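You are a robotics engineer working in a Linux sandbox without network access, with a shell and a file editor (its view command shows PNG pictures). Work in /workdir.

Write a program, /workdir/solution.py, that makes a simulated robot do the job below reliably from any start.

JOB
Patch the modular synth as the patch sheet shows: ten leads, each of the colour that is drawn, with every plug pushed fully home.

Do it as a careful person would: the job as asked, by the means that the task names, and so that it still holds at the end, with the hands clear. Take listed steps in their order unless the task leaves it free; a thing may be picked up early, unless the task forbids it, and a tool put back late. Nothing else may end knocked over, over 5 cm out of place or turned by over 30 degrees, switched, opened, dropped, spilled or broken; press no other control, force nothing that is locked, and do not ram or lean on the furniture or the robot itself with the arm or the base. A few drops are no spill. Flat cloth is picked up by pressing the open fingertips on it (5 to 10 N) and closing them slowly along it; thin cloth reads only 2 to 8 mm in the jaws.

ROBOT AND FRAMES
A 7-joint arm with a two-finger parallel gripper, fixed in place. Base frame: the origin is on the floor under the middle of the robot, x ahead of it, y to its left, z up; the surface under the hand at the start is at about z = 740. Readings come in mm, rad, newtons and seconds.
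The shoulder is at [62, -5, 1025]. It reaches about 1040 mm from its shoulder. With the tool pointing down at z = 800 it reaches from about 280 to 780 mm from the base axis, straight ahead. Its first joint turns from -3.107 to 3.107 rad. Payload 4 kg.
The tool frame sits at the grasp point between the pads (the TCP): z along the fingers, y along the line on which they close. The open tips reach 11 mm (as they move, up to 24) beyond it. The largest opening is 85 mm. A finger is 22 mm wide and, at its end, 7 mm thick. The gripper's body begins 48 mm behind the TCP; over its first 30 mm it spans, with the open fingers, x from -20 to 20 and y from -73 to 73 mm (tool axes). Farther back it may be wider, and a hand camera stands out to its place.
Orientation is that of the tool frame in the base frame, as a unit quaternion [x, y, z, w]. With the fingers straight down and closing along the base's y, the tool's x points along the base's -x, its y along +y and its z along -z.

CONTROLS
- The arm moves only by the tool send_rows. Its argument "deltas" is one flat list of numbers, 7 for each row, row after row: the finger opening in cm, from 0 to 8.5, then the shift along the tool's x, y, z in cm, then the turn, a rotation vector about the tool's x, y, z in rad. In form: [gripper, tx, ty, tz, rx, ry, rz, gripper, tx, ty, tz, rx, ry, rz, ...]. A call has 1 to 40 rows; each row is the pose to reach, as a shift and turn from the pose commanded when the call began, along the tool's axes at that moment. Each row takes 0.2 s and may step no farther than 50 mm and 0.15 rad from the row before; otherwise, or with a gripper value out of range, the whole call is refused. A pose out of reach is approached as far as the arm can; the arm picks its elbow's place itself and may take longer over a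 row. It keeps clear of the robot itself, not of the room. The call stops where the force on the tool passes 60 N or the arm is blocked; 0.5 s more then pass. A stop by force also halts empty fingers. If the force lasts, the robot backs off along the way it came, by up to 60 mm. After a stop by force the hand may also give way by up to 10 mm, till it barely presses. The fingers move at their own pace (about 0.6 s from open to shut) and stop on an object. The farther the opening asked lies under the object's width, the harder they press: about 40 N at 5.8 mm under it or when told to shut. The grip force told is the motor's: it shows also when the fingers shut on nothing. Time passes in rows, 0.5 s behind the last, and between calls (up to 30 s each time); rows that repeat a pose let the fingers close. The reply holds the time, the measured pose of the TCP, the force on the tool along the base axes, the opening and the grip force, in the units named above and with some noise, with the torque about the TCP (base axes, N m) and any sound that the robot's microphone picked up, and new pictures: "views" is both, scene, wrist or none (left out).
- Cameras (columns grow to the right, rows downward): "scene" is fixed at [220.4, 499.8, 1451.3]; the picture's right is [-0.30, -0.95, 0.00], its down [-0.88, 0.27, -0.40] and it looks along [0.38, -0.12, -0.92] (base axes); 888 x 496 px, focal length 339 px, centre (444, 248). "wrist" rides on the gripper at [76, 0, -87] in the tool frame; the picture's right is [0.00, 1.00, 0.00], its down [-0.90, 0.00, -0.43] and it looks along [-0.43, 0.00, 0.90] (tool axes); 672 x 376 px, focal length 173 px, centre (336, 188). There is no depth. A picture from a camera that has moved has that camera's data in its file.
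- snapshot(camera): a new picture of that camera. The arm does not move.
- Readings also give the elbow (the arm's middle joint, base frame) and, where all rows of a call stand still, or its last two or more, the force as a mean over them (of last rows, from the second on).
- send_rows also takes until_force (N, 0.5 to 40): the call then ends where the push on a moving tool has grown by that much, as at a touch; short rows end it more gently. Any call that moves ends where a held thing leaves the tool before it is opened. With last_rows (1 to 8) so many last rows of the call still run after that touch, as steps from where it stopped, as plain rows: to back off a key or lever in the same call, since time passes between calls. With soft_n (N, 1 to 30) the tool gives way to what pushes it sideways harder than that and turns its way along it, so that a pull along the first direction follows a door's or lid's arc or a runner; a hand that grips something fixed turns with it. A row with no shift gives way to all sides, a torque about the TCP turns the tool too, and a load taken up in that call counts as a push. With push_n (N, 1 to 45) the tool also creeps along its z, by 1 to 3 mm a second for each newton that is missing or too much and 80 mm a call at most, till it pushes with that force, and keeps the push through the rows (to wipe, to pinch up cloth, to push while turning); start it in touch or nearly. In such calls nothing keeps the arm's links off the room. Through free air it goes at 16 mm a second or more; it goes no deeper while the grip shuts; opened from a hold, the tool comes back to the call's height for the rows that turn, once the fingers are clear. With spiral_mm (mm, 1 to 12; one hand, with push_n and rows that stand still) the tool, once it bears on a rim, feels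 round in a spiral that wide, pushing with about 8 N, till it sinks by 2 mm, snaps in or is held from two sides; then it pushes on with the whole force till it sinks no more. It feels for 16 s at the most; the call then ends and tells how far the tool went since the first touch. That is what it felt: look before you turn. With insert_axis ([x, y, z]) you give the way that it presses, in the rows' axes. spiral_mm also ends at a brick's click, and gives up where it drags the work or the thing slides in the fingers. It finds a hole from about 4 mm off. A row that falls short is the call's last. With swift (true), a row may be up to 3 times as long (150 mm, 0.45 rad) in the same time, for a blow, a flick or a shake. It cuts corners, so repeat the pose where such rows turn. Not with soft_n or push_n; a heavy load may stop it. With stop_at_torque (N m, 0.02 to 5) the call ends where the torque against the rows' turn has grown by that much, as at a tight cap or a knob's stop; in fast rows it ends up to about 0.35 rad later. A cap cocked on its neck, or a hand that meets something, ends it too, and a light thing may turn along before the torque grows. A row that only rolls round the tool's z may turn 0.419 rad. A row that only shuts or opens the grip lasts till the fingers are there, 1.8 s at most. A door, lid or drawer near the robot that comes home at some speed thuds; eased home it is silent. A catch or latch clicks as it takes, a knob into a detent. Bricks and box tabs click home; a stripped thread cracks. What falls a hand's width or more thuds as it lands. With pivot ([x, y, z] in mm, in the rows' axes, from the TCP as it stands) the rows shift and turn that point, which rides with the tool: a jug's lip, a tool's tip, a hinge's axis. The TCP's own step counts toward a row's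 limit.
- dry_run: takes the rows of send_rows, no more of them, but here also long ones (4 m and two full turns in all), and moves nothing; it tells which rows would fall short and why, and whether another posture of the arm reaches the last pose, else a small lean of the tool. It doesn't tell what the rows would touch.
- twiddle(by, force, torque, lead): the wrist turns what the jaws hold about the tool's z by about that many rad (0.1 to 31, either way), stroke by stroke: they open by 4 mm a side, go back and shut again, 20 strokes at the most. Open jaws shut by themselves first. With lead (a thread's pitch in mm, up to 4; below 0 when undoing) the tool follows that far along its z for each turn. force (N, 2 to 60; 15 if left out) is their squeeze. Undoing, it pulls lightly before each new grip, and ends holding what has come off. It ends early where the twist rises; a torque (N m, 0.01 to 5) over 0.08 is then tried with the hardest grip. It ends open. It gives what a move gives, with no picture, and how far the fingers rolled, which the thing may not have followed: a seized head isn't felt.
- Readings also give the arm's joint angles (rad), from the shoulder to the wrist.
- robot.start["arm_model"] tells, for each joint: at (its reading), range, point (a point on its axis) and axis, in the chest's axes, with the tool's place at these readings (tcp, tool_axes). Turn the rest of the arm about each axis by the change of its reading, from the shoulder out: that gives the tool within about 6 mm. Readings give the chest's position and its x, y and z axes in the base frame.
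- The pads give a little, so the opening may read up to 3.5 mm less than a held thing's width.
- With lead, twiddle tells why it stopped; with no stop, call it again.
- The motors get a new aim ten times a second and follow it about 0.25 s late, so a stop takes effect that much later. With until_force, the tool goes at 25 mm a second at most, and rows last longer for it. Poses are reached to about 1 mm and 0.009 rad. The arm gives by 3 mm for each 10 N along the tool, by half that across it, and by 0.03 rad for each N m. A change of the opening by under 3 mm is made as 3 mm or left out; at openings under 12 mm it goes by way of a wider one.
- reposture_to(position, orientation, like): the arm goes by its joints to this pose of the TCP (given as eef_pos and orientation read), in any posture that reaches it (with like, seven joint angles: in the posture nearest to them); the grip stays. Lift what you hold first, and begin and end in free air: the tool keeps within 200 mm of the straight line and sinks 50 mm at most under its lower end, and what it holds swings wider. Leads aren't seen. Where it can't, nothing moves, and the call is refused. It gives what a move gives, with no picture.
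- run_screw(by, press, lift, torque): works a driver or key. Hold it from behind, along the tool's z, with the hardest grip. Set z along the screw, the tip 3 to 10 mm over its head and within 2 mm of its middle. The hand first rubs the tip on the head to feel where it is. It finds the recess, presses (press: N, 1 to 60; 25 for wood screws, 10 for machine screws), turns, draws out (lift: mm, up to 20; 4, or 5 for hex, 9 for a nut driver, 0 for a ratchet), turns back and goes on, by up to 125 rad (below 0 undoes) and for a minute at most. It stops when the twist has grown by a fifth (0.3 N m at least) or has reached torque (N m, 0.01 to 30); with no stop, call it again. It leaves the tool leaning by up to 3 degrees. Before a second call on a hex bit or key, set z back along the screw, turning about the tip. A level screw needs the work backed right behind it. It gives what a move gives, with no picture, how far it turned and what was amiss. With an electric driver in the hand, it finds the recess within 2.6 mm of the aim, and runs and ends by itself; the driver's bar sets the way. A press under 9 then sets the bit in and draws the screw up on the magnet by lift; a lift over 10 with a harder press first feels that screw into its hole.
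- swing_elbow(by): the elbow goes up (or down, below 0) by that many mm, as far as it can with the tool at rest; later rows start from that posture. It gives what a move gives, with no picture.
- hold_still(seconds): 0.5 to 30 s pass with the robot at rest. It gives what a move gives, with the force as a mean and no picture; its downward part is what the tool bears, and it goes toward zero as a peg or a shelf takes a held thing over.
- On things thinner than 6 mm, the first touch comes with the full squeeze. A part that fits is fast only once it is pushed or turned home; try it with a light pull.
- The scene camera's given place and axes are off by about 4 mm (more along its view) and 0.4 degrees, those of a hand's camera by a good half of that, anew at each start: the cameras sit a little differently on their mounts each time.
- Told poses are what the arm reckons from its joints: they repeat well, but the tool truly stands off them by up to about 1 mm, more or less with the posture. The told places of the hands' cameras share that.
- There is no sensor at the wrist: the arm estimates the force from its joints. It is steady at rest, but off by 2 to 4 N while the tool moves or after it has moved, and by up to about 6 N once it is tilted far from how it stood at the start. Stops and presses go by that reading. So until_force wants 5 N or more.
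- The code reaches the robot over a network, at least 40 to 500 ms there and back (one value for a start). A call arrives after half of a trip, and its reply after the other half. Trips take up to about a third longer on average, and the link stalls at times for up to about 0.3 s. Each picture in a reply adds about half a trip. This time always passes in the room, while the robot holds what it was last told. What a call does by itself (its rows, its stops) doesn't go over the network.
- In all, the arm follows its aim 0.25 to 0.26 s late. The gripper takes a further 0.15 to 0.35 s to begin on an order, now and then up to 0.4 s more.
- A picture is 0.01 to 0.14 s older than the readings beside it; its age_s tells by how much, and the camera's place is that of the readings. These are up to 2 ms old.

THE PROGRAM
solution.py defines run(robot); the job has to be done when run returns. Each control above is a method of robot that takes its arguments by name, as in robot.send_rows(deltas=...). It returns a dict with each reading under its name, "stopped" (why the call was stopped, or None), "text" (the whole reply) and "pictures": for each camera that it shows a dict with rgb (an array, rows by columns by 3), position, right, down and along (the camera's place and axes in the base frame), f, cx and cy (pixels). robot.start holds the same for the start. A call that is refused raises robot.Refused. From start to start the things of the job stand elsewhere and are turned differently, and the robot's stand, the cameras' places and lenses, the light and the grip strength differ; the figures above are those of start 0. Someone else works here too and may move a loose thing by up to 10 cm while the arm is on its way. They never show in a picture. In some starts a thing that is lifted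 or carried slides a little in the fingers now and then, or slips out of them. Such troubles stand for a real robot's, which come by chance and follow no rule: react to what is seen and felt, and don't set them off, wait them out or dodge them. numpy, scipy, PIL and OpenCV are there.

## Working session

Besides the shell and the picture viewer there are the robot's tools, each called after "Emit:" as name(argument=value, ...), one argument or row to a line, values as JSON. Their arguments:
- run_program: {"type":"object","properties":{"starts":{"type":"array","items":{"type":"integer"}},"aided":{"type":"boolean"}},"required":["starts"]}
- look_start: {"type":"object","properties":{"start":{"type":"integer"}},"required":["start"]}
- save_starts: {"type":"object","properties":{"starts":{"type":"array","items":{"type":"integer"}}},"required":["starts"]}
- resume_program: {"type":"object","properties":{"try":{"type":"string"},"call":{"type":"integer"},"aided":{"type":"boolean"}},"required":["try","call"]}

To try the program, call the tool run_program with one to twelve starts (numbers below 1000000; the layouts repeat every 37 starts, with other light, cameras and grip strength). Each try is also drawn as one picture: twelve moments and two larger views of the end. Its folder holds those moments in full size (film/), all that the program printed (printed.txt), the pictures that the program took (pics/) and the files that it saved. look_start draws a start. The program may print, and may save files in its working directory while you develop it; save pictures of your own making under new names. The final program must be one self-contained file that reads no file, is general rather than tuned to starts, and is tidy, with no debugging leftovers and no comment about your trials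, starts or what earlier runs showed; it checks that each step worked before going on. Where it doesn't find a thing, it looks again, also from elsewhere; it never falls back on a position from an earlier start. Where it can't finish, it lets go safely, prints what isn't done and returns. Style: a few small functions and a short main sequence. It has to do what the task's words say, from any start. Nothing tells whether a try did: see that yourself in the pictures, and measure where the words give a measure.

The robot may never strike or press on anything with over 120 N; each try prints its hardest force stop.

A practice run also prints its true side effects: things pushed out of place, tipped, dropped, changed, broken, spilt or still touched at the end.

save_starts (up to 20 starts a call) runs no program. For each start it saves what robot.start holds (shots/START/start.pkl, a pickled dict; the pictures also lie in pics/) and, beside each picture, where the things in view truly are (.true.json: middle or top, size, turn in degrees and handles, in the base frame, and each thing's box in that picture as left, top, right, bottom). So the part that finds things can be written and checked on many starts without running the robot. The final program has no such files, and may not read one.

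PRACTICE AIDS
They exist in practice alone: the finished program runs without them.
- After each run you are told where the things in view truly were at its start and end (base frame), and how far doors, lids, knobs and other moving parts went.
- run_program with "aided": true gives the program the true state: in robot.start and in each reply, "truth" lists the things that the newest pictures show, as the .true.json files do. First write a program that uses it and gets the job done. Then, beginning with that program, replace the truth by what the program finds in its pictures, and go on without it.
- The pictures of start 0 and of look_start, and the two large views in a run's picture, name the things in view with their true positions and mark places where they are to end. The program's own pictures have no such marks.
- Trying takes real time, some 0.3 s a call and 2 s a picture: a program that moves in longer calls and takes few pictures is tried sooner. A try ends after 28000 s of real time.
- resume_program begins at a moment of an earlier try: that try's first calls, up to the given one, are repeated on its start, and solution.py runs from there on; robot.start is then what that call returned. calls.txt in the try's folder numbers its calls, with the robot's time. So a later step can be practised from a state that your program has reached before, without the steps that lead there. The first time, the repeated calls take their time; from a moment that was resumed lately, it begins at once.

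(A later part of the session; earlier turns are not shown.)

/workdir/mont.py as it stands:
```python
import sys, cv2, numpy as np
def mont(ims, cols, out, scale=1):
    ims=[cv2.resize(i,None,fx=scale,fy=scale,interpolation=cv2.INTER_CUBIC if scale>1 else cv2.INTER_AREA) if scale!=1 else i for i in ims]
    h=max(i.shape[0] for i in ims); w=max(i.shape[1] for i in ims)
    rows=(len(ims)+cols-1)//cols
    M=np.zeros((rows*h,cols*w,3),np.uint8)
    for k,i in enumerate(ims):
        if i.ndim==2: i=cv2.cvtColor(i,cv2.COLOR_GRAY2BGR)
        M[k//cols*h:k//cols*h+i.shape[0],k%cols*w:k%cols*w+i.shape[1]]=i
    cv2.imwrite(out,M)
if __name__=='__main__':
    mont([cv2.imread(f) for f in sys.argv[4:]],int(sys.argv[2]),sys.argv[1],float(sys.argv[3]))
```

View /workdir/v/a.png

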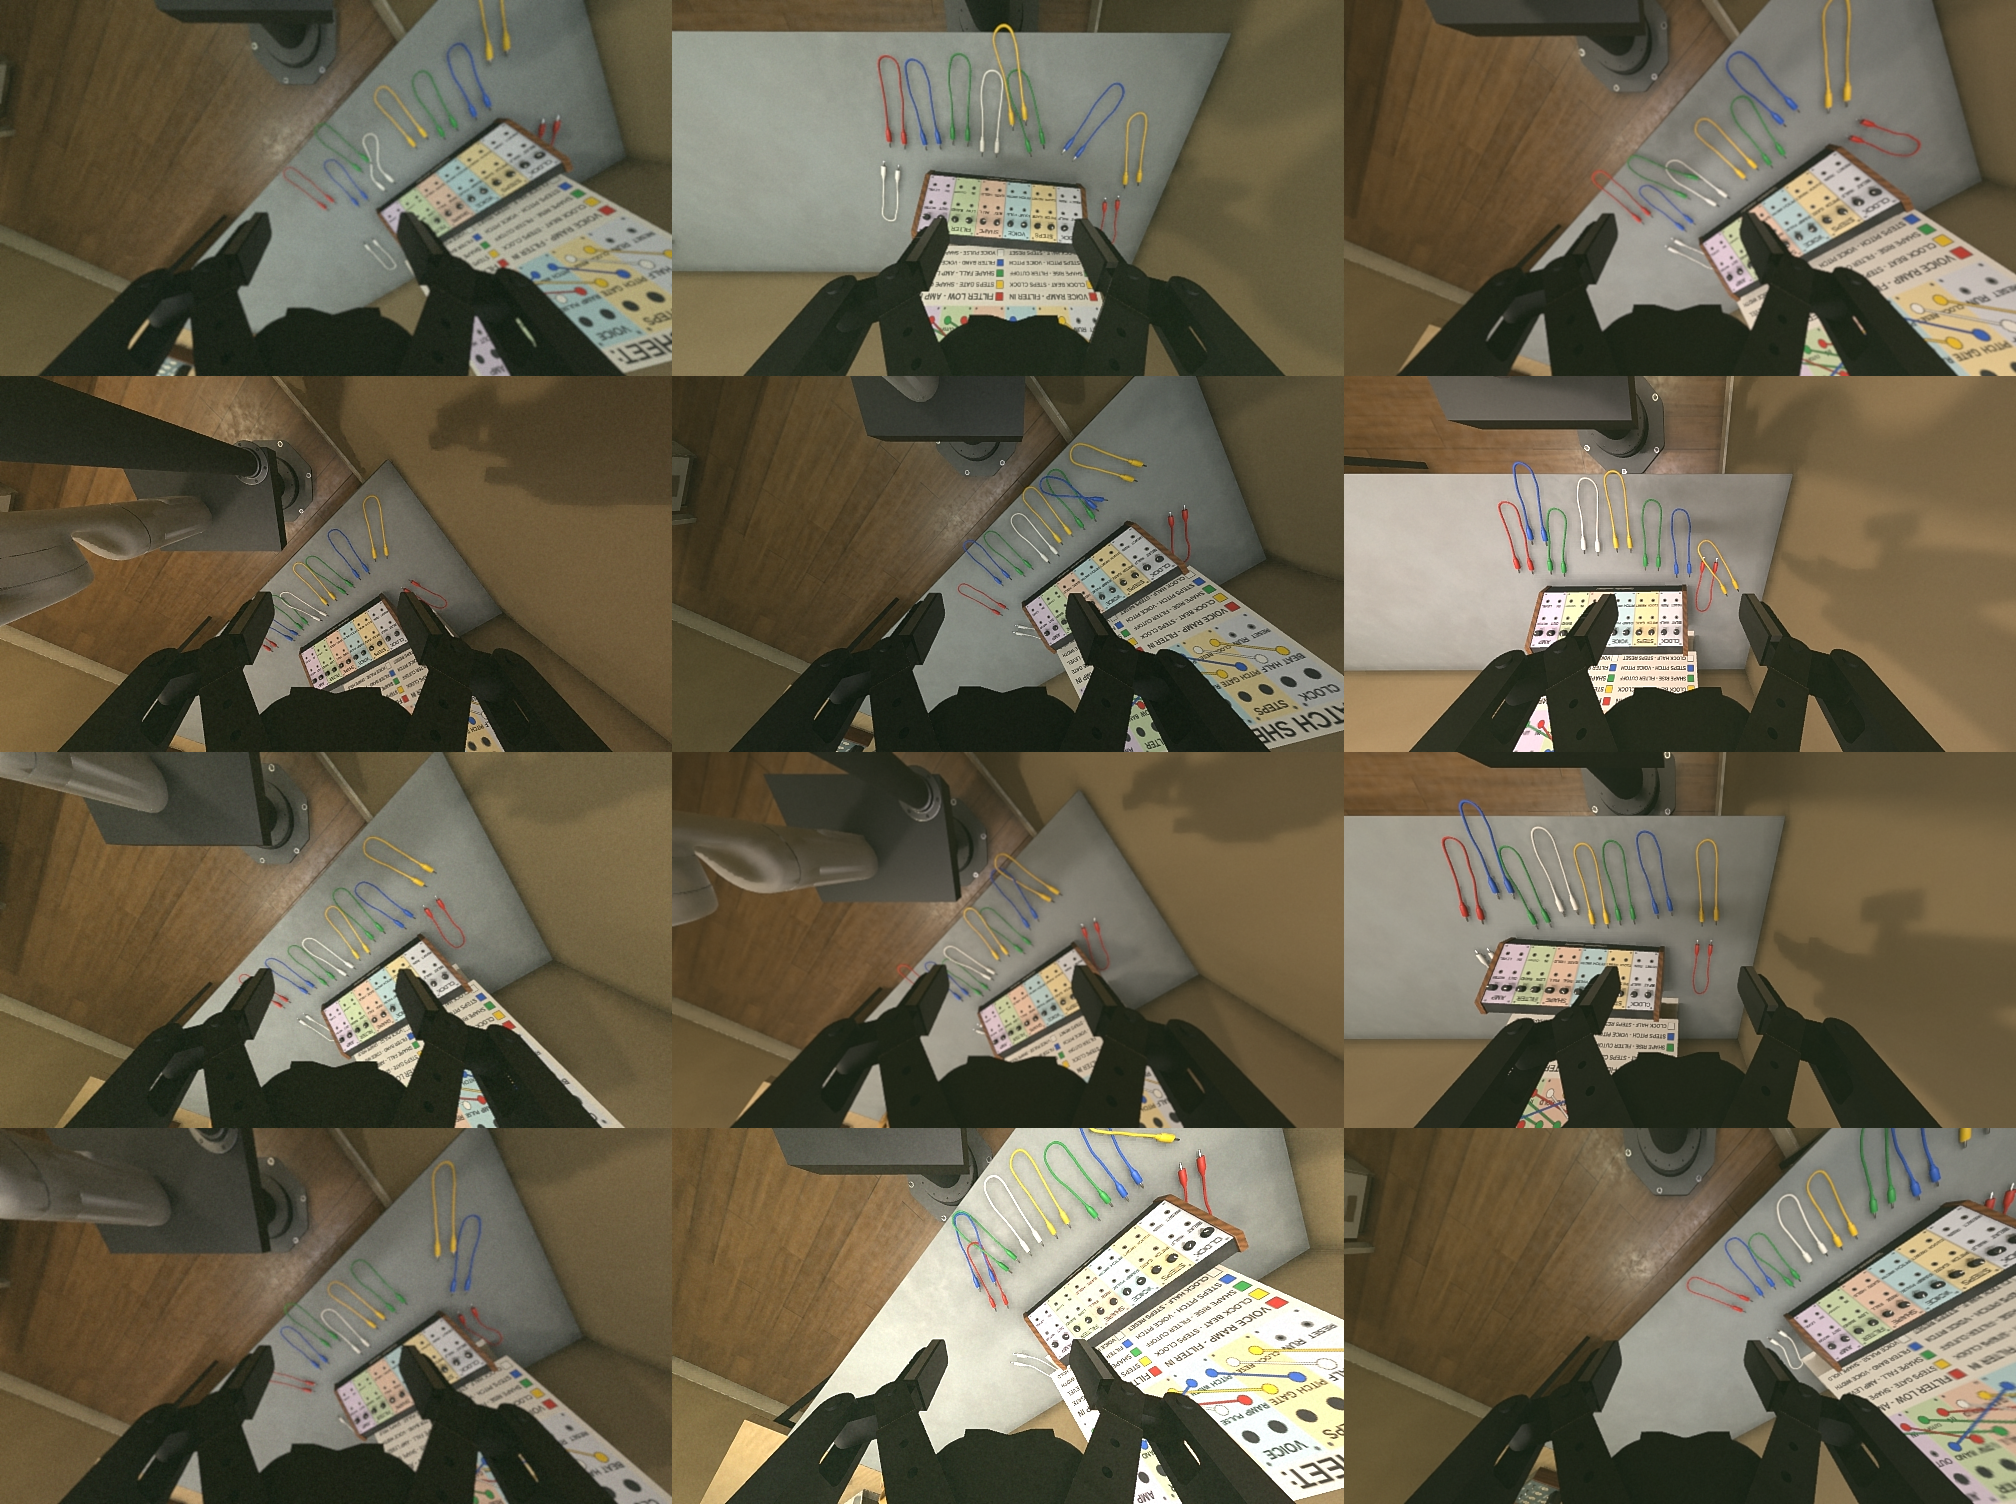

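Emit:
look_start(
  start=4,
)

```text
clock: 0.0
eef_pos: [330.0, 180.5, 1124.5]
orientation: [0.0, 1.0, 0.0, 0.0]
ft_force: [0.0, 0.0, 0.0]
torque: [0.0, 0.0, 0.0]
grip_width: 85.3
gripper_force: 0.1
joint angles: [0.396, 0.031, -0.197, 1.576, 0.007, 1.534, 2.55]
elbow: [73.0, -0.1, 1444.9]
chest position: [-0.1, -0.0, 1024.7]
chest axes: [[1.0, 0.0, 0.0], [0.0, 1.0, 0.0], [0.0, 0.0, 1.0]]
pictures: runs/002_start4/pics/000_scene.png, runs/002_start4/pics/000_wrist.png
```

View /workdir/runs/002_start4/pics/000_scene.png

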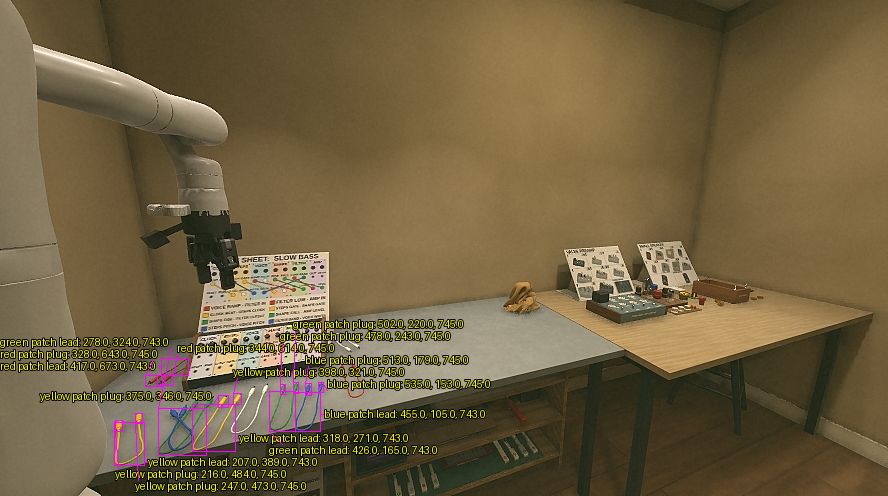

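Emit:
save_starts(
  starts=[12,13,14,15,16,17,18,19,20,21,22,23,24],
)

```text
shots/12: start.pkl, pics/000_scene.true.json, pics/000_wrist.true.json
shots/13: start.pkl, pics/000_scene.true.json, pics/000_wrist.true.json
shots/14: start.pkl, pics/000_scene.true.json, pics/000_wrist.true.json
shots/15: start.pkl, pics/000_scene.true.json, pics/000_wrist.true.json
shots/16: start.pkl, pics/000_scene.true.json, pics/000_wrist.true.json
shots/17: start.pkl, pics/000_scene.true.json, pics/000_wrist.true.json
shots/18: start.pkl, pics/000_scene.true.json, pics/000_wrist.true.json
shots/19: start.pkl, pics/000_scene.true.json, pics/000_wrist.true.json
shots/20: start.pkl, pics/000_scene.true.json, pics/000_wrist.true.json
shots/21: start.pkl, pics/000_scene.true.json, pics/000_wrist.true.json
shots/22: start.pkl, pics/000_scene.true.json, pics/000_wrist.true.json
shots/23: start.pkl, pics/000_scene.true.json, pics/000_wrist.true.json
shots/24: start.pkl, pics/000_scene.true.json, pics/000_wrist.true.json
```

```bash
cd /workdir; python3 mont.py v/a.png 3 0.75 shots/{12,13,14,15,16,17,18,19,20,21,22,23,24}/pics/000_scene.png;  python3 mont.py v/b.png 3 1 shots/{12,13,14,15,16,17,18,19,20,21,22,23,24}/pics/000_wrist.png; python3 - <<'E'
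import json,pickle,numpy as np
for s in range(25):
    d=pickle.load(open(f'shots/{s}/start.pkl','rb'))
    P={}
    for c in ('scene','wrist'):
        t=json.load(open(f'shots/{s}/pics/000_{c}.true.json'))
        for th in t['things']:
            if 'plug' in th['name']: P[tuple(th['centre'])]=(th['name'][:3],th['yaw'])
            elif 'lead' not in th['name']: print(th)
    print(s,d['eef_pos'],' '.join(f"{v[0]}({k[0]:.0f},{k[1]:.0f},{k[2]:.0f},{v[1]:.0f})" for k,v in P.items()))
E
```

```text
0 [403.6, 220.0, 1119.7] yel(397,445,745,136) yel(421,421,745,136) blu(579,309,745,130) blu(600,283,745,130) yel(217,581,745,118) yel(233,551,745,118) red(377,775,745,108) red(384,742,745,109) gre(465,304,745,142) gre(491,283,745,142)
1 [451.7, 83.4, 1071.6] yel(394,117,746,101) yel(404,89,745,100) blu(447,-81,745,94) blu(449,-114,745,94) yel(541,414,745,101) yel(548,381,745,102) red(617,380,745,101) red(623,347,745,101) gre(440,-12,745,84) gre(437,-46,745,84)
2 [362.7, 282.9, 1043.0] yel(414,451,745,138) yel(439,428,745,138) blu(569,309,745,135) blu(593,285,745,135) yel(273,610,745,111) yel(285,578,745,111) red(325,670,745,163) red(357,661,745,163) gre(445,317,746,162) gre(494,290,745,152)
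3 [54.8, 372.1, 1122.6] yel(317,363,745,127) yel(338,336,745,127) blu(481,223,745,142) blu(508,202,745,142) yel(161,516,745,105) yel(170,483,745,105) red(266,617,745,149) red(295,599,745,149) gre(425,265,745,125) gre(450,244,745,128)
4 [330.0, 180.5, 1124.5] yel(375,346,745,133) yel(398,321,745,133) blu(513,179,745,132) blu(535,153,745,132) yel(216,484,745,166) yel(247,473,745,164) red(328,643,745,119) red(344,614,745,119) gre(478,243,745,136) gre(502,220,745,136)
5 [344.3, 304.5, 1066.0] yel(405,183,745,90) yel(405,149,745,90) blu(387,-19,745,84) blu(384,-53,745,84) yel(526,461,745,118) yel(542,431,745,118) red(466,400,745,85) red(463,366,745,85) gre(474,1,745,79) gre(468,-32,745,79)
6 [263.6, 376.7, 1091.3] yel(423,465,745,125) yel(442,437,745,125) blu(551,300,745,139) blu(577,277,745,139) yel(211,591,745,154) yel(242,576,745,154) red(290,638,745,133) red(313,613,745,133) gre(517,364,745,134) gre(541,340,745,134)
7 [131.5, 352.6, 1100.4] yel(304,342,745,125) yel(321,315,745,121) blu(460,211,745,127) blu(481,184,745,127) yel(133,466,745,149) yel(151,448,745,153) red(224,590,745,117) red(240,560,745,117) gre(436,276,745,135) gre(460,252,745,135)
8 [399.6, 245.6, 1047.3] yel(456,72,745,91) yel(457,38,745,91) blu(384,-126,745,92) blu(385,-160,745,89) yel(448,332,745,95) yel(451,298,745,95) red(534,324,745,89) red(533,290,745,89) gre(453,-68,745,98) gre(458,-102,745,99)
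9 [195.8, 385.1, 1078.0] yel(318,505,745,142) yel(345,484,745,142) blu(463,350,745,131) blu(486,325,745,131) yel(148,647,745,105) yel(157,614,745,105) red(305,747,745,127) red(325,720,745,127) gre(382,380,745,138) gre(407,357,745,138)
10 [358.3, 302.8, 1091.3] yel(257,429,745,129) yel(279,402,745,129) blu(386,265,746,110) blu(400,224,745,107) yel(126,601,745,174) red(162,680,745,124) red(181,652,745,124) gre(334,314,746,140) gre(361,295,746,142) gre(220,509,745,141)
11 [485.6, 49.6, 1093.5] yel(411,437,745,133) yel(434,413,745,133) blu(529,279,745,133) blu(552,255,745,134) yel(232,604,745,125) yel(251,576,745,125) red(346,735,745,116) red(361,704,745,116) gre(510,337,745,137) gre(528,326,745,142) gre(348,491,745,122)
12 [421.6, 183.3, 1029.1] yel(503,30,745,87) yel(501,-4,745,87) blu(380,-180,745,116) blu(395,-210,745,116) yel(460,281,745,117) yel(476,251,745,117) red(667,260,745,81) red(661,226,745,81) gre(456,-112,745,97) gre(461,-145,745,97)
13 [-70.2, 369.6, 1093.9] yel(231,481,745,135) yel(255,457,745,135) blu(344,287,745,132) blu(359,259,745,132) yel(90,655,745,113) yel(103,624,745,113) red(203,756,745,115) red(217,725,745,115) gre(298,345,745,145) gre(325,325,745,145)
14 [513.7, -77.4, 1041.6] yel(501,73,745,82) yel(496,40,745,82) blu(514,-141,745,92) blu(515,-175,745,92) yel(471,294,745,80) yel(465,261,745,80) gre(479,-69,745,54) gre(451,-98,745,47) gre(496,149,745,94) gre(499,115,745,94)
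15 [450.4, 92.4, 1115.9] yel(467,173,745,95) yel(470,139,745,95) blu(495,-30,745,82) blu(490,-64,745,82) yel(367,377,745,88) yel(366,343,746,88) red(621,398,745,101) red(628,364,745,101) gre(457,40,745,89) gre(456,6,745,89)
16 [453.3, 75.1, 1071.6] yel(295,414,745,131) yel(317,388,745,131) blu(445,252,745,134) blu(468,227,745,134) yel(100,544,745,139) yel(126,521,745,139) red(202,669,745,148) red(231,651,745,148) gre(387,301,745,121) gre(405,272,745,121)
17 [447.8, 105.6, 1087.1] yel(246,421,745,142) yel(273,400,745,142) blu(376,248,745,139) blu(402,226,745,139) yel(65,534,745,141) yel(91,512,745,141) red(180,708,745,163) red(212,698,745,163) gre(355,331,745,147) gre(384,313,745,147)
18 [367.8, -275.9, 1080.5] yel(473,-22,745,79) yel(466,-55,745,79) blu(387,-216,745,87) blu(385,-250,745,87) yel(435,228,745,98) yel(440,194,745,98) red(582,211,745,90) gre(473,-164,745,81) gre(468,-197,745,81) gre(437,51,745,92) gre(438,17,745,92)
19 [383.1, -254.4, 1125.7] yel(465,129,745,82) yel(461,95,745,82) blu(463,-78,745,94) blu(466,-112,745,94) yel(454,371,745,110) yel(468,341,745,113) red(560,376,745,60) red(543,347,745,60) gre(425,-8,745,79) gre(417,-41,745,78)
20 [60.5, 455.7, 1047.3] yel(348,453,745,124) yel(367,424,745,124) blu(469,280,745,126) blu(486,252,745,123) yel(115,523,746,161) yel(154,509,746,159) red(221,686,745,172) red(254,681,745,172) gre(424,343,745,134) gre(449,320,745,134)
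21 [-43.9, 374.2, 1047.2] yel(244,428,745,131) yel(266,403,745,131) blu(404,274,745,133) blu(427,249,745,133) yel(76,568,745,105) yel(85,535,745,105) red(181,719,745,161) red(213,707,745,161) gre(361,339,745,129) gre(381,310,745,133)
22 [424.0, 179.5, 1038.4] yel(408,379,745,145) yel(438,356,746,144) blu(571,235,745,139) blu(597,213,745,139) yel(278,582,745,136) yel(303,558,745,136) red(340,682,745,150) red(369,665,745,150) gre(520,283,745,144) gre(548,263,745,144)
23 [91.9, 364.9, 1103.3] yel(374,416,745,139) yel(399,393,745,139) blu(524,268,745,123) blu(543,240,745,123) yel(160,528,745,148) yel(180,517,745,156) red(348,737,745,108) red(358,705,745,108) gre(455,301,745,130) gre(477,275,745,130)
24 [462.7, 245.6, 1040.7] yel(451,79,745,81) yel(445,45,745,81) blu(476,-129,745,85) blu(473,-163,745,85) yel(383,291,745,86) yel(380,257,745,86) red(489,309,745,74) red(480,277,745,74) gre(468,-65,745,87) gre(466,-99,745,87)
```

View /workdir/v/a.png

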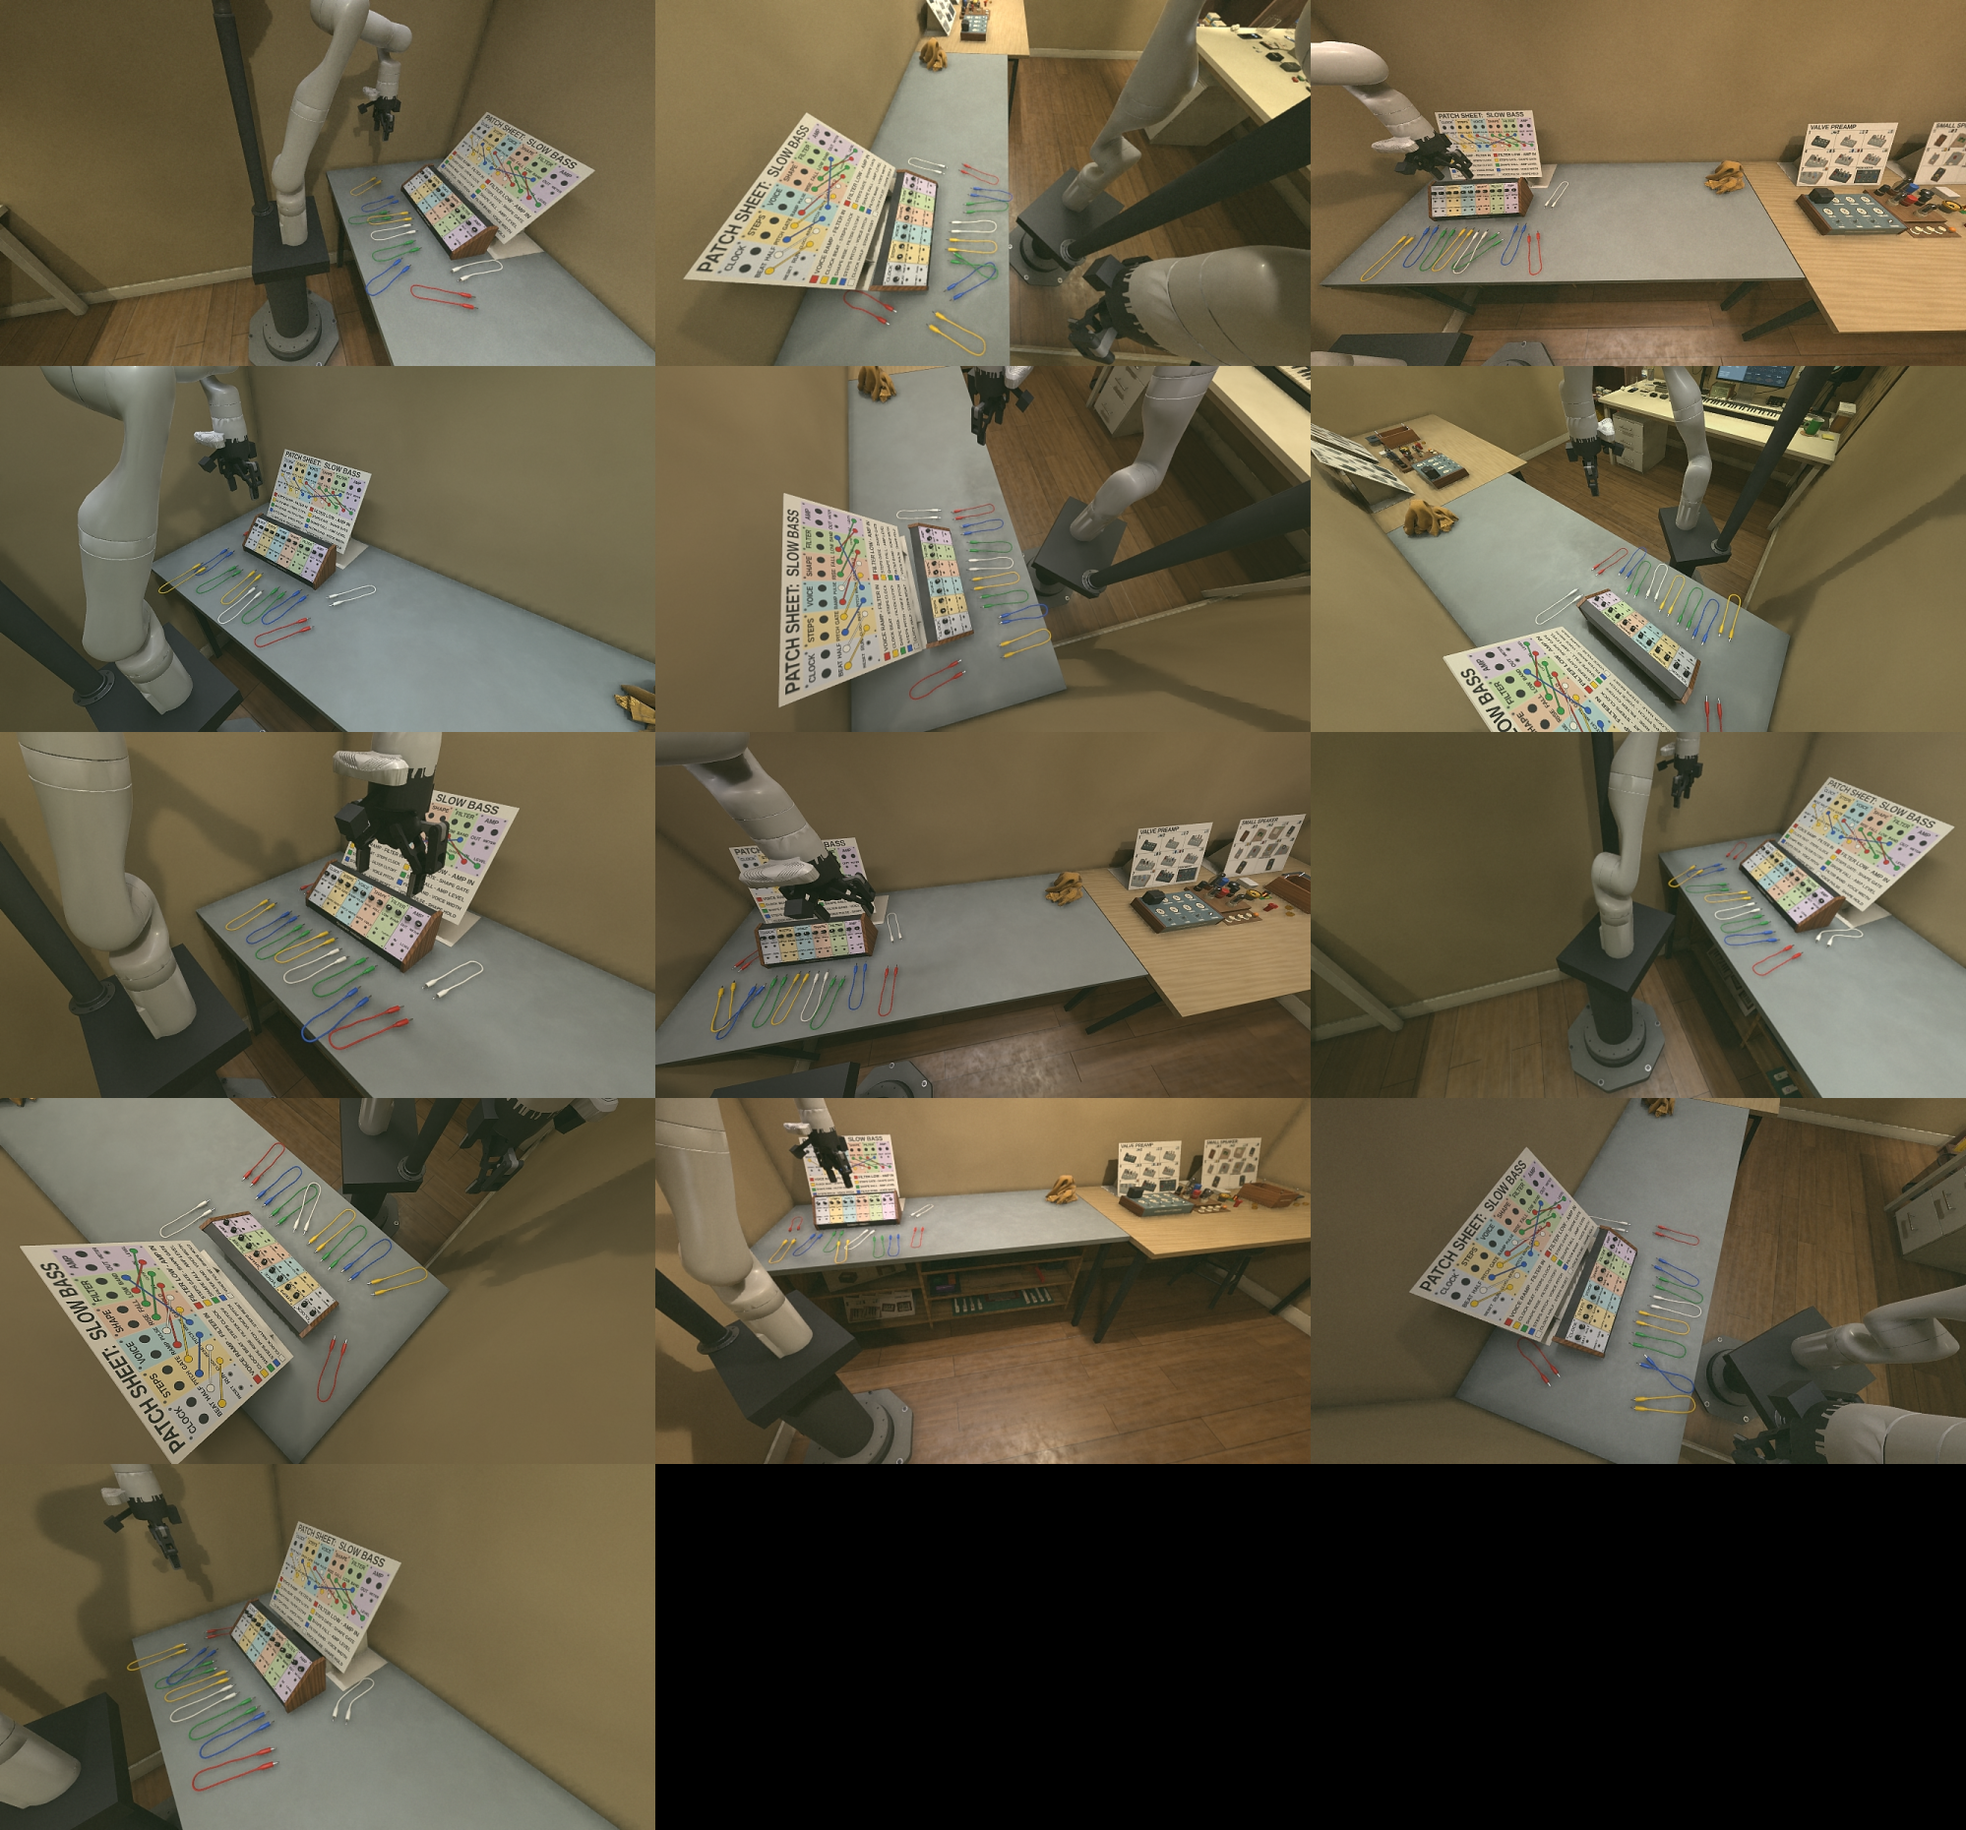

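View /workdir/v/b.png

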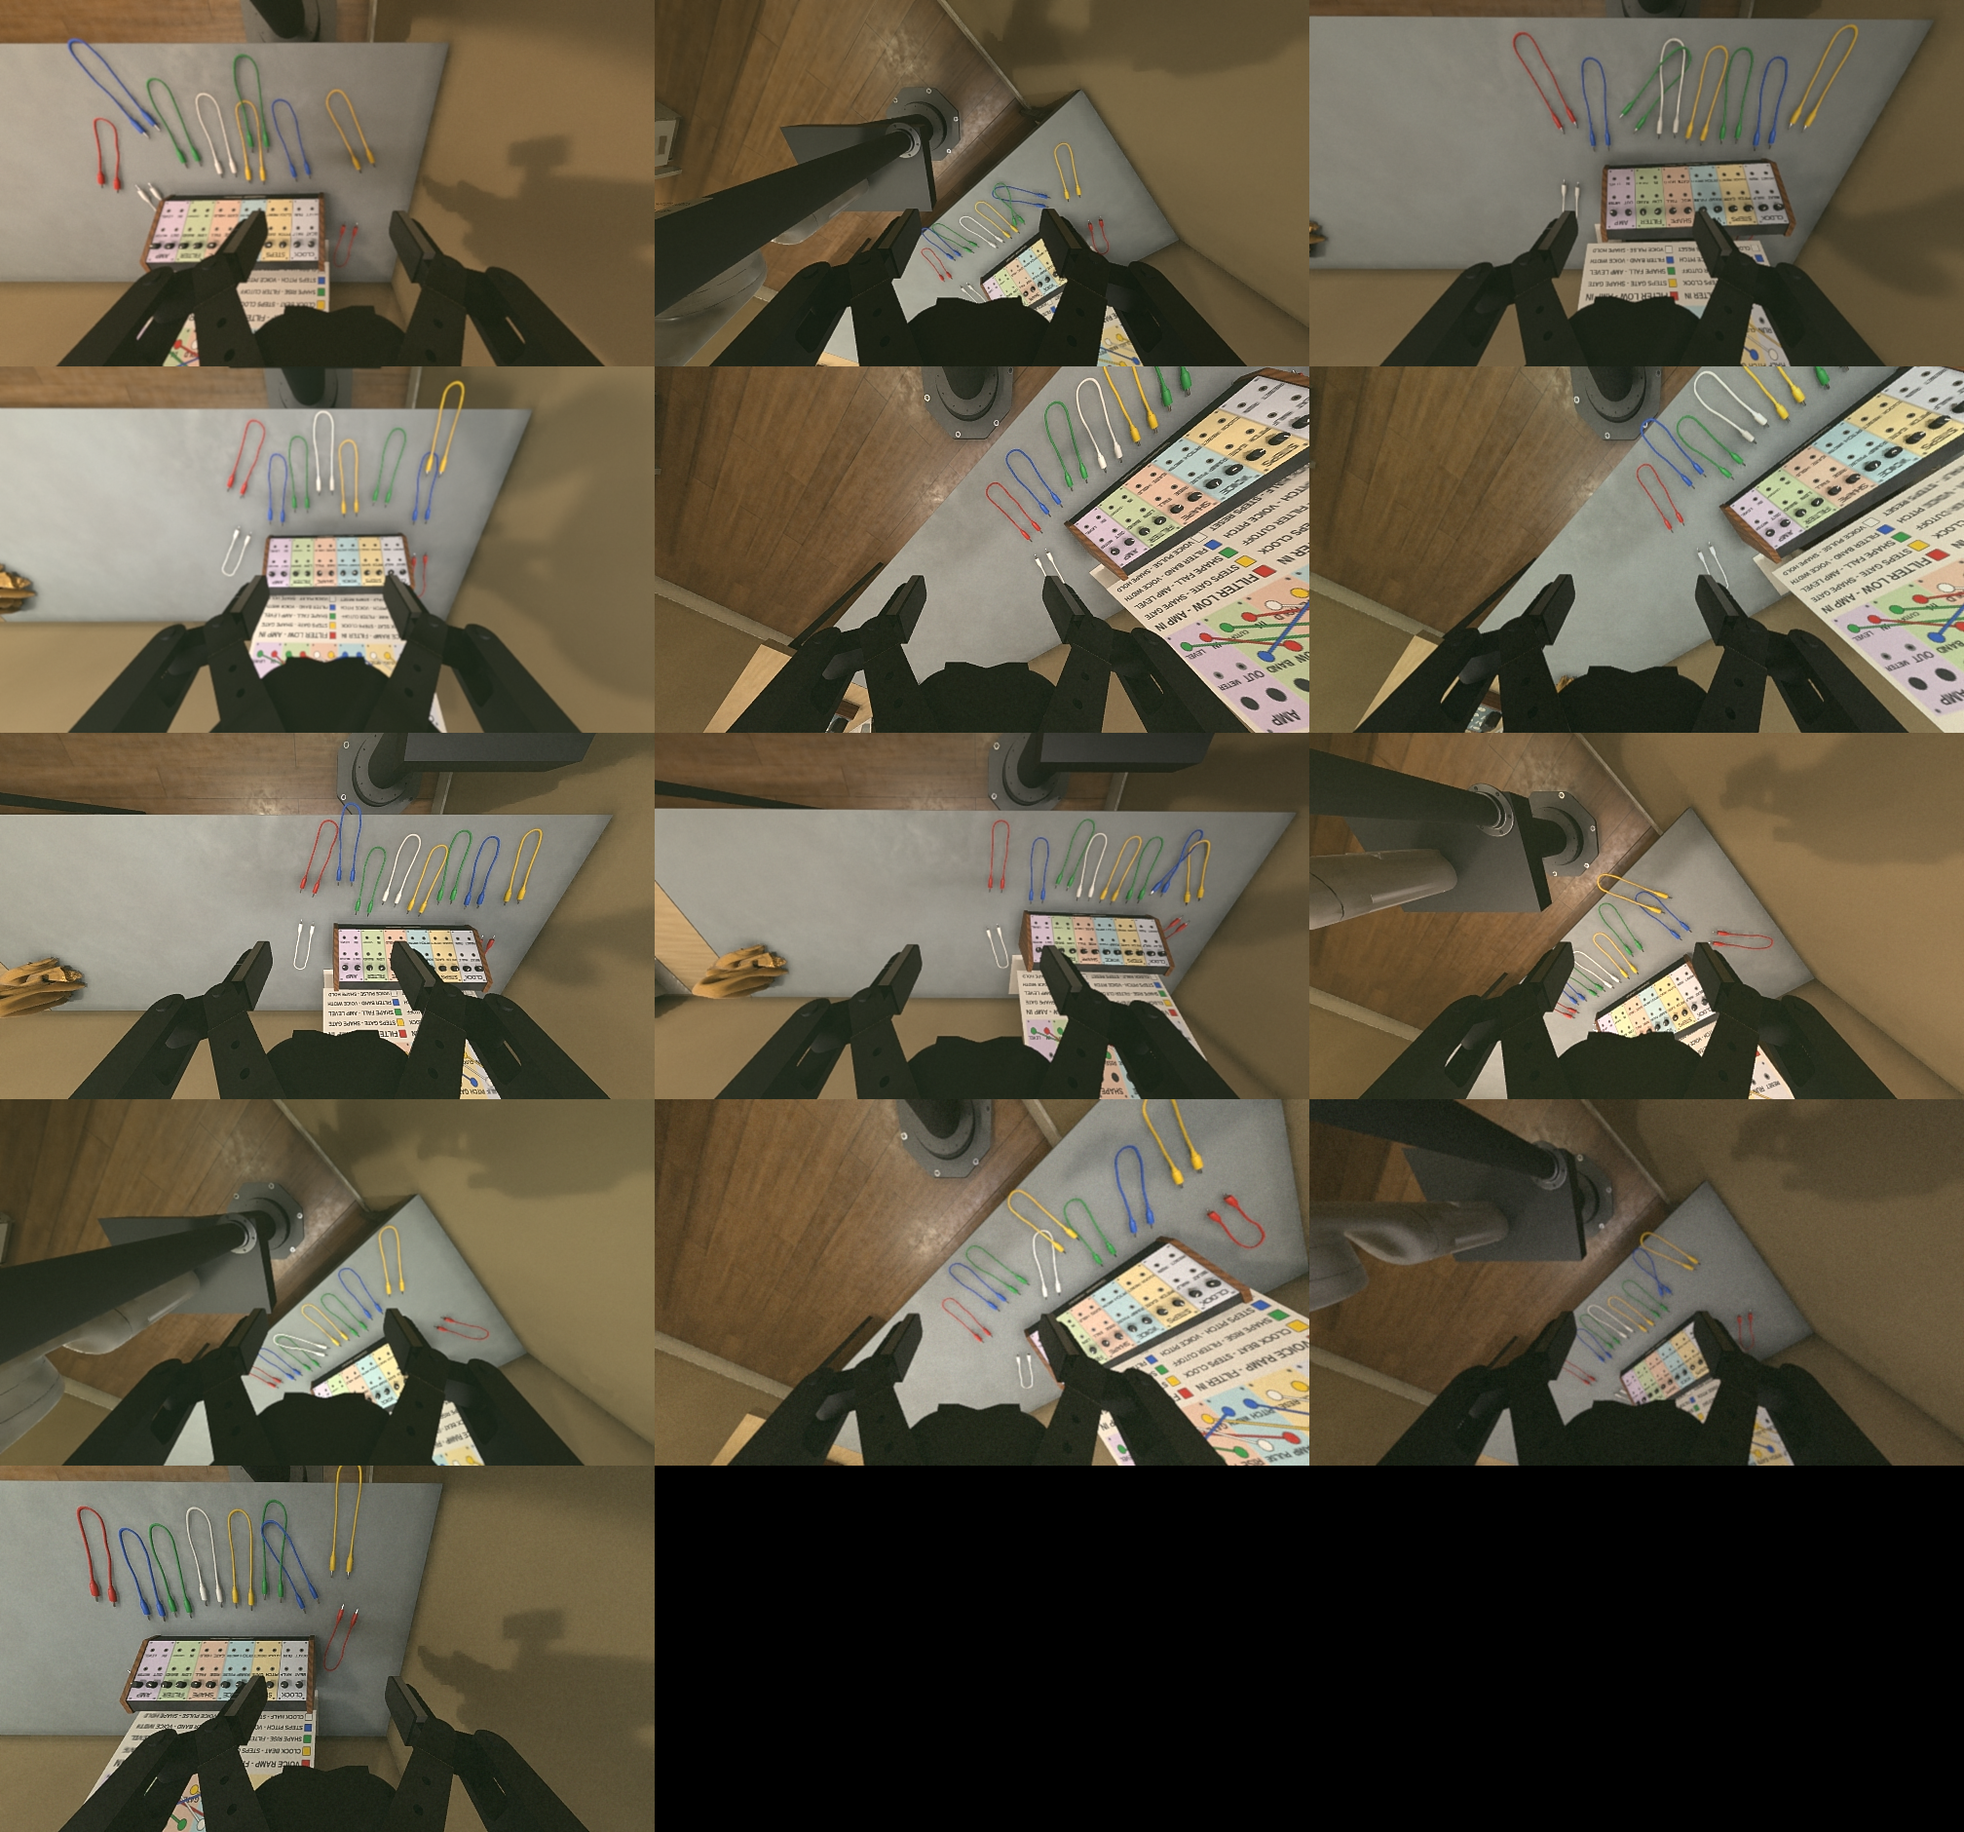

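```bash
cd /workdir; cat > base.py <<'E'
import time, pickle
import numpy as np, cv2
from scipy.spatial.transform import Rotation as Rot
def unit(v):
    v=np.asarray(v,float); return v/np.linalg.norm(v)
def frame(z,x):
    z=unit(z); x=unit(np.asarray(x,float)-z*np.dot(x,z)); return np.column_stack([x,np.cross(z,x),z])
class Arm:
    def __init__(s,robot):
        s.r=robot; s.log=[]; s.take(robot.start); s.cp,s.cR=s.p.copy(),s.R.copy(); s.grip=85.
    def take(s,o):
        s.o=o; s.p=np.array(o['eef_pos'],float); s.R=Rot.from_quat(o['orientation']).as_matrix()
        s.log.append({k:v for k,v in o.items()})
    def move(s,p=None,R=None,grip=None,step=40,turn=0.14,hold=0,views='none',**kw):
        p=s.cp if p is None else np.array(p,float); R=s.cR if R is None else R
        if grip is not None: s.grip=grip
        while True:
            d=s.cR.T@(p-s.cp); w=Rot.from_matrix(s.cR.T@R).as_rotvec()
            n=max(1,int(np.ceil(max(np.linalg.norm(d)/step,np.linalg.norm(w)/turn))))
            m=min(n,40-hold)
            rows=[[s.grip/10,*(d*k/n/10),*(w*k/n)] for k in range(1,m+1)]
            rows+=[rows[-1]]*hold
            t=time.time()
            o=s.r.send_rows(deltas=[float(v) for r in rows for v in r],views=views if m==n else 'none',**kw)
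            s.take(o)
            s.cp=s.cp+s.cR@d*m/n; s.cR=s.cR@Rot.from_rotvec(w*m/n).as_matrix()
            print('t',o['clock'],'real %.1f'%(time.time()-t),'n',m,'err',(s.p-s.cp).round(1),Rot.from_matrix(s.cR.T@s.R).as_rotvec().round(3),'F',o['ft_force'],'w',o['grip_width'],o['gripper_force'],o['joint angles'],o['stopped'])
            if o['stopped']:
                print(o['text']); s.cp,s.cR=s.p.copy(),s.R.copy(); return o
            if m==n: return o
    def save(s):
        pickle.dump(s.log,open('log.pkl','wb'))
E
cat base.py > solution.py; cat >> solution.py <<'E'
def run(robot):
    a=Arm(robot)
    def T(tilt,yaw=0,flip=1):
        R=frame([np.sin(np.radians(tilt)),0,-np.cos(np.radians(tilt))],[-flip,0,0])
        return Rot.from_euler('z',yaw,degrees=True).as_matrix()@R
    for p,R in [([480,160,1000],T(0)),([500,160,900],T(10)),([520,80,870],T(15)),([520,240,870],T(15)),([520,240,880],T(0,-40)),([520,80,880],T(0,40)),([450,160,900],T(0,80))]:
        o=a.move(p,R,views='wrist',hold=1)
    print(o['text'])
    for p,R in [([450,160,950],T(0,130)),([450,160,950],T(0,0,-1)),([520,160,900],T(25,0,-1)),([520,80,860],T(40,0,-1)),([520,240,860],T(40,0,-1))]:
        o=a.move(p,R,views='both',hold=1)
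    o=a.move(grip=11,views='both',hold=4)
    o=a.move(grip=0,views='both',hold=4)
    a.save()
E
```

```text
(no output)
```

Emit:
run_program(
  starts=[1],
  aided=true,
)

```text
start 1: the program ran to its end; ended at 26 s after 14 calls; force stops 0; side effects: none; picture: runs/004_start1/film.png
truly, at the start (base frame, mm): yellow patch lead middle [308.0, 83.0, 744.0]; yellow patch plug middle [394.0, 117.0, 746.0], turned 101.0 degrees; yellow patch plug middle [404.0, 89.0, 745.0], turned 100.0 degrees; blue patch lead middle [356.0, -104.0, 743.0]; blue patch plug middle [447.0, -81.0, 745.0], turned 94.0 degrees; blue patch plug middle [449.0, -114.0, 745.0], turned 94.0 degrees; yellow patch lead middle [453.0, 379.0, 743.0]; yellow patch plug middle [541.0, 414.0, 745.0], turned 101.0 degrees; yellow patch plug middle [548.0, 381.0, 745.0], turned 102.0 degrees; red patch lead middle [711.0, 381.0, 743.0]; red patch plug middle [617.0, 380.0, 745.0], turned 101.0 degrees; red patch plug middle [623.0, 347.0, 745.0], turned 101.0 degrees; green patch lead middle [346.0, -20.0, 743.0]; green patch plug middle [440.0, -12.0, 745.0], turned 84.0 degrees; green patch plug middle [437.0, -46.0, 745.0], turned 84.0 degrees; green patch lead middle [369.0, 113.0, 743.0]
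truly, at the end (base frame, mm): yellow patch lead middle [308.0, 83.0, 744.0]; yellow patch plug middle [394.0, 117.0, 746.0], turned 101.0 degrees; yellow patch plug middle [404.0, 89.0, 745.0], turned 100.0 degrees; blue patch lead middle [356.0, -104.0, 743.0]; blue patch plug middle [447.0, -81.0, 745.0], turned 94.0 degrees; blue patch plug middle [449.0, -114.0, 745.0], turned 94.0 degrees; yellow patch lead middle [453.0, 379.0, 743.0]; red patch plug middle [617.0, 380.0, 745.0], turned 101.0 degrees; green patch lead middle [346.0, -20.0, 743.0]; green patch plug middle [440.0, -12.0, 745.0], turned 84.0 degrees; green patch plug middle [437.0, -46.0, 745.0], turned 84.0 degrees; green patch lead middle [369.0, 113.0, 743.0]; green patch plug middle [446.0, 160.0, 745.0], turned 106.0 degrees; green patch plug middle [465.0, 129.0, 745.0], turned 109.0 degrees; red patch lead middle [353.0, -163.0, 743.0]; red patch plug middle [448.0, -160.0, 745.0], turned 81.0 degrees
02] F [-0.3, -2.5, 1.6] w 85.1 0.1 [-0.264, 0.579, -1.033, 1.515, 0.504, 1.339, 2.327] None
t 2.9 real 1.3 n 3 err [-0.1 -0.3  0.5] [ 0.     0.002 -0.   ] F [0.5, -0.4, 0.7] w 85.1 0.2 [-0.208, 0.613, -0.901, 1.808, 0.74, 0.904, 2.115] None
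t 4.4 real 1.0 n 3 err [-0.2 -0.7 -0.2] [-0.002 -0.001  0.   ] F [-1.1, 1.7, 0.1] w 85.1 0.1 [-0.374, 0.599, -0.829, 1.958, 0.885, 0.674, 2.147] None
t 6.3 real 1.2 n 5 err [-0.2  0.2  0.1] [-0.    -0.001  0.   ] F [0.6, -1.6, 1.5] w 85.1 0.0 [0.075, 0.688, -0.763, 1.756, 0.892, 0.834, 1.861] None
t 8.4 real 1.5 n 6 err [ 0.7 -0.2  0.1] [-0.002  0.001  0.002] F [-0.9, -0.5, 1.8] w 85.1 0.2 [0.079, 0.77, -0.71, 1.475, 0.532, 1.094, 1.548] None
t 11.3 real 1.5 n 10 err [ 0.  -0.5  0.3] [ 0.003 -0.001  0.002] F [-0.3, -0.3, 0.5] w 85.1 0.1 [-0.456, 0.84, -1.105, 1.665, 0.812, 1.162, 2.976] None
t 13.2 real 1.2 n 5 err [-0.2  0.4  0.4] [-0.003 -0.003  0.002] F [0.1, -2.6, -1.4] w 85.1 0.1 [-0.361, 1.225, -1.756, 1.784, 1.189, 1.667, 3.06] None
clock: 13.2
eef_pos: [449.8, 160.4, 900.4]
orientation: [-0.642, 0.767, 0.002, 0.0]
ft_force: [0.1, -2.6, -1.4]
torque: [0.35, 0.12, -0.06]
grip_width: 85.1
gripper_force: 0.1
joint angles: [-0.361, 1.225, -1.756, 1.784, 1.189, 1.667, 3.06]
elbow: [424.2, -150.9, 1172.9]
joints allow a turn about the tool's z of: [6.283, 0.0]
chest position: [-0.0, -0.1, 1024.9]
chest axes: [[1.0, 0.0, 0.0], [0.0, 1.0, 0.0], [0.0, 0.0, 1.0]]
t 14.5 real 1.3 n 7 err [ -0.7   0.2 -42.3] [0.005 0.    0.738] F [0.4, -0.6, -0.7] w 85.1 0.0 [-0.246, 1.484, -2.086, 1.785, 1.36, 2.047, 3.06] None
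t 15.5 real 1.1 n 7 err [ -1.7   1.2 -42.5] [0.002 0.002 1.6  ] F [0.6, -0.6, -0.5] w 85.1 0.1 [-0.243, 1.482, -2.084, 1.787, 1.358, 2.047, 3.063] None
t 17.4 real 1.7 n 4 err [-75.4 -68.7 -42.4] [-0.673  0.011  1.46 ] F [0.3, -0.7, 0.4] w 85.1 0.0 [-0.194, 1.36, -1.662, 1.789, 1.321, 2.049, 3.058] None
t 19.0 real 1.4 n 3 err [-154.    12.8  -41.9] [-1.025  0.005  1.232] F [1.8, -2.2, 1.2] w 85.1 0.1 [0.052, 1.236, -1.262, 1.906, 1.129, 1.85, 2.833] None
t 20.6 real 1.5 n 5 err [ -67.9 -149.6  -42. ] [-1.03   0.003  1.23 ] F [0.1, -2.0, 1.5] w 85.1 0.0 [-0.021, 1.367, -1.37, 1.669, 1.335, 2.051, 3.065] None
t 23.2 real 1.7 n 1 err [ -68.1 -149.3  -42.4] [-1.03   0.003  1.23 ] F [0.1, -2.1, 1.6] w 11.2 0.1 [-0.019, 1.367, -1.368, 1.669, 1.335, 2.051, 3.065] None
t 25.4 real 1.6 n 1 err [ -68.1 -149.3  -42.4] [-1.03   0.003  1.23 ] F [0.1, -2.1, 1.6] w 0.0 26.0 [-0.019, 1.367, -1.368, 1.669, 1.335, 2.051, 3.065] None
```

```bash
cd /workdir; ls runs/*
```

```text
runs/002_start4:
pics

runs/004_start1:
calls.txt
film
film.png
log.pkl
pics
printed.txt
solution.py
```

```bash
cd /workdir; ls runs/004_start1/pics | head -50 | tr '\n' ' '; cat runs/004_start1/calls.txt | cut -c1-200; python3 - <<'E'
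import pickle,cv2
from mont import mont
L=pickle.load(open('runs/004_start1/log.pkl','rb'))
mont([L[i]['pictures']['wrist']['rgb'][...,::-1] for i in (2,3,4,5,6,14)],2,'v/a.png',1.4)
print(L[3].keys()); print(set(t['name'] for l in L for t in l.get('truth',[])))
E
```

```text
000_scene.json 000_scene.png 000_wrist.json 000_wrist.png 001_wrist.json 001_wrist.png 002_wrist.json 002_wrist.png 003_wrist.json 003_wrist.png 004_wrist.json 004_wrist.png 006_wrist.json 006_wrist.png 007_wrist.json 007_wrist.png 009_wrist.json 009_wrist.png 010_scene.json 010_scene.png 010_wrist.json 010_wrist.png 011_scene.json 011_scene.png 011_wrist.json 011_wrist.png 012_scene.json 012_scene.png 012_wrist.json 012_wrist.png 013_scene.json 013_scene.png 013_wrist.json 013_wrist.png 014_scene.json 014_scene.png 014_wrist.json 014_wrist.png 015_scene.json 015_scene.png 015_wrist.json 015_wrist.png 016_scene.json 016_scene.png 016_wrist.json 016_wrist.png 1 1.4 s send_rows
2 2.9 s send_rows
3 4.4 s send_rows
4 6.3 s send_rows
5 8.4 s send_rows
6 11.3 s send_rows
7 13.2 s send_rows
8 14.5 s send_rows
9 15.5 s send_rows
10 17.4 s send_rows
11 19.0 s send_rows
12 20.6 s send_rows
13 23.2 s send_rows
14 25.4 s send_rows
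dict_keys(['stopped', 'text', 'clock', 'eef_pos', 'orientation', 'ft_force', 'torque', 'grip_width', 'gripper_force', 'joint angles', 'elbow', "joints allow a turn about the tool's z of", 'chest position', 'chest axes', 'truth', 'pictures'])
{'red patch plug', 'blue patch lead', 'green patch plug', 'red patch lead', 'yellow patch plug', 'yellow patch lead', 'blue patch plug', 'green patch lead'}
```

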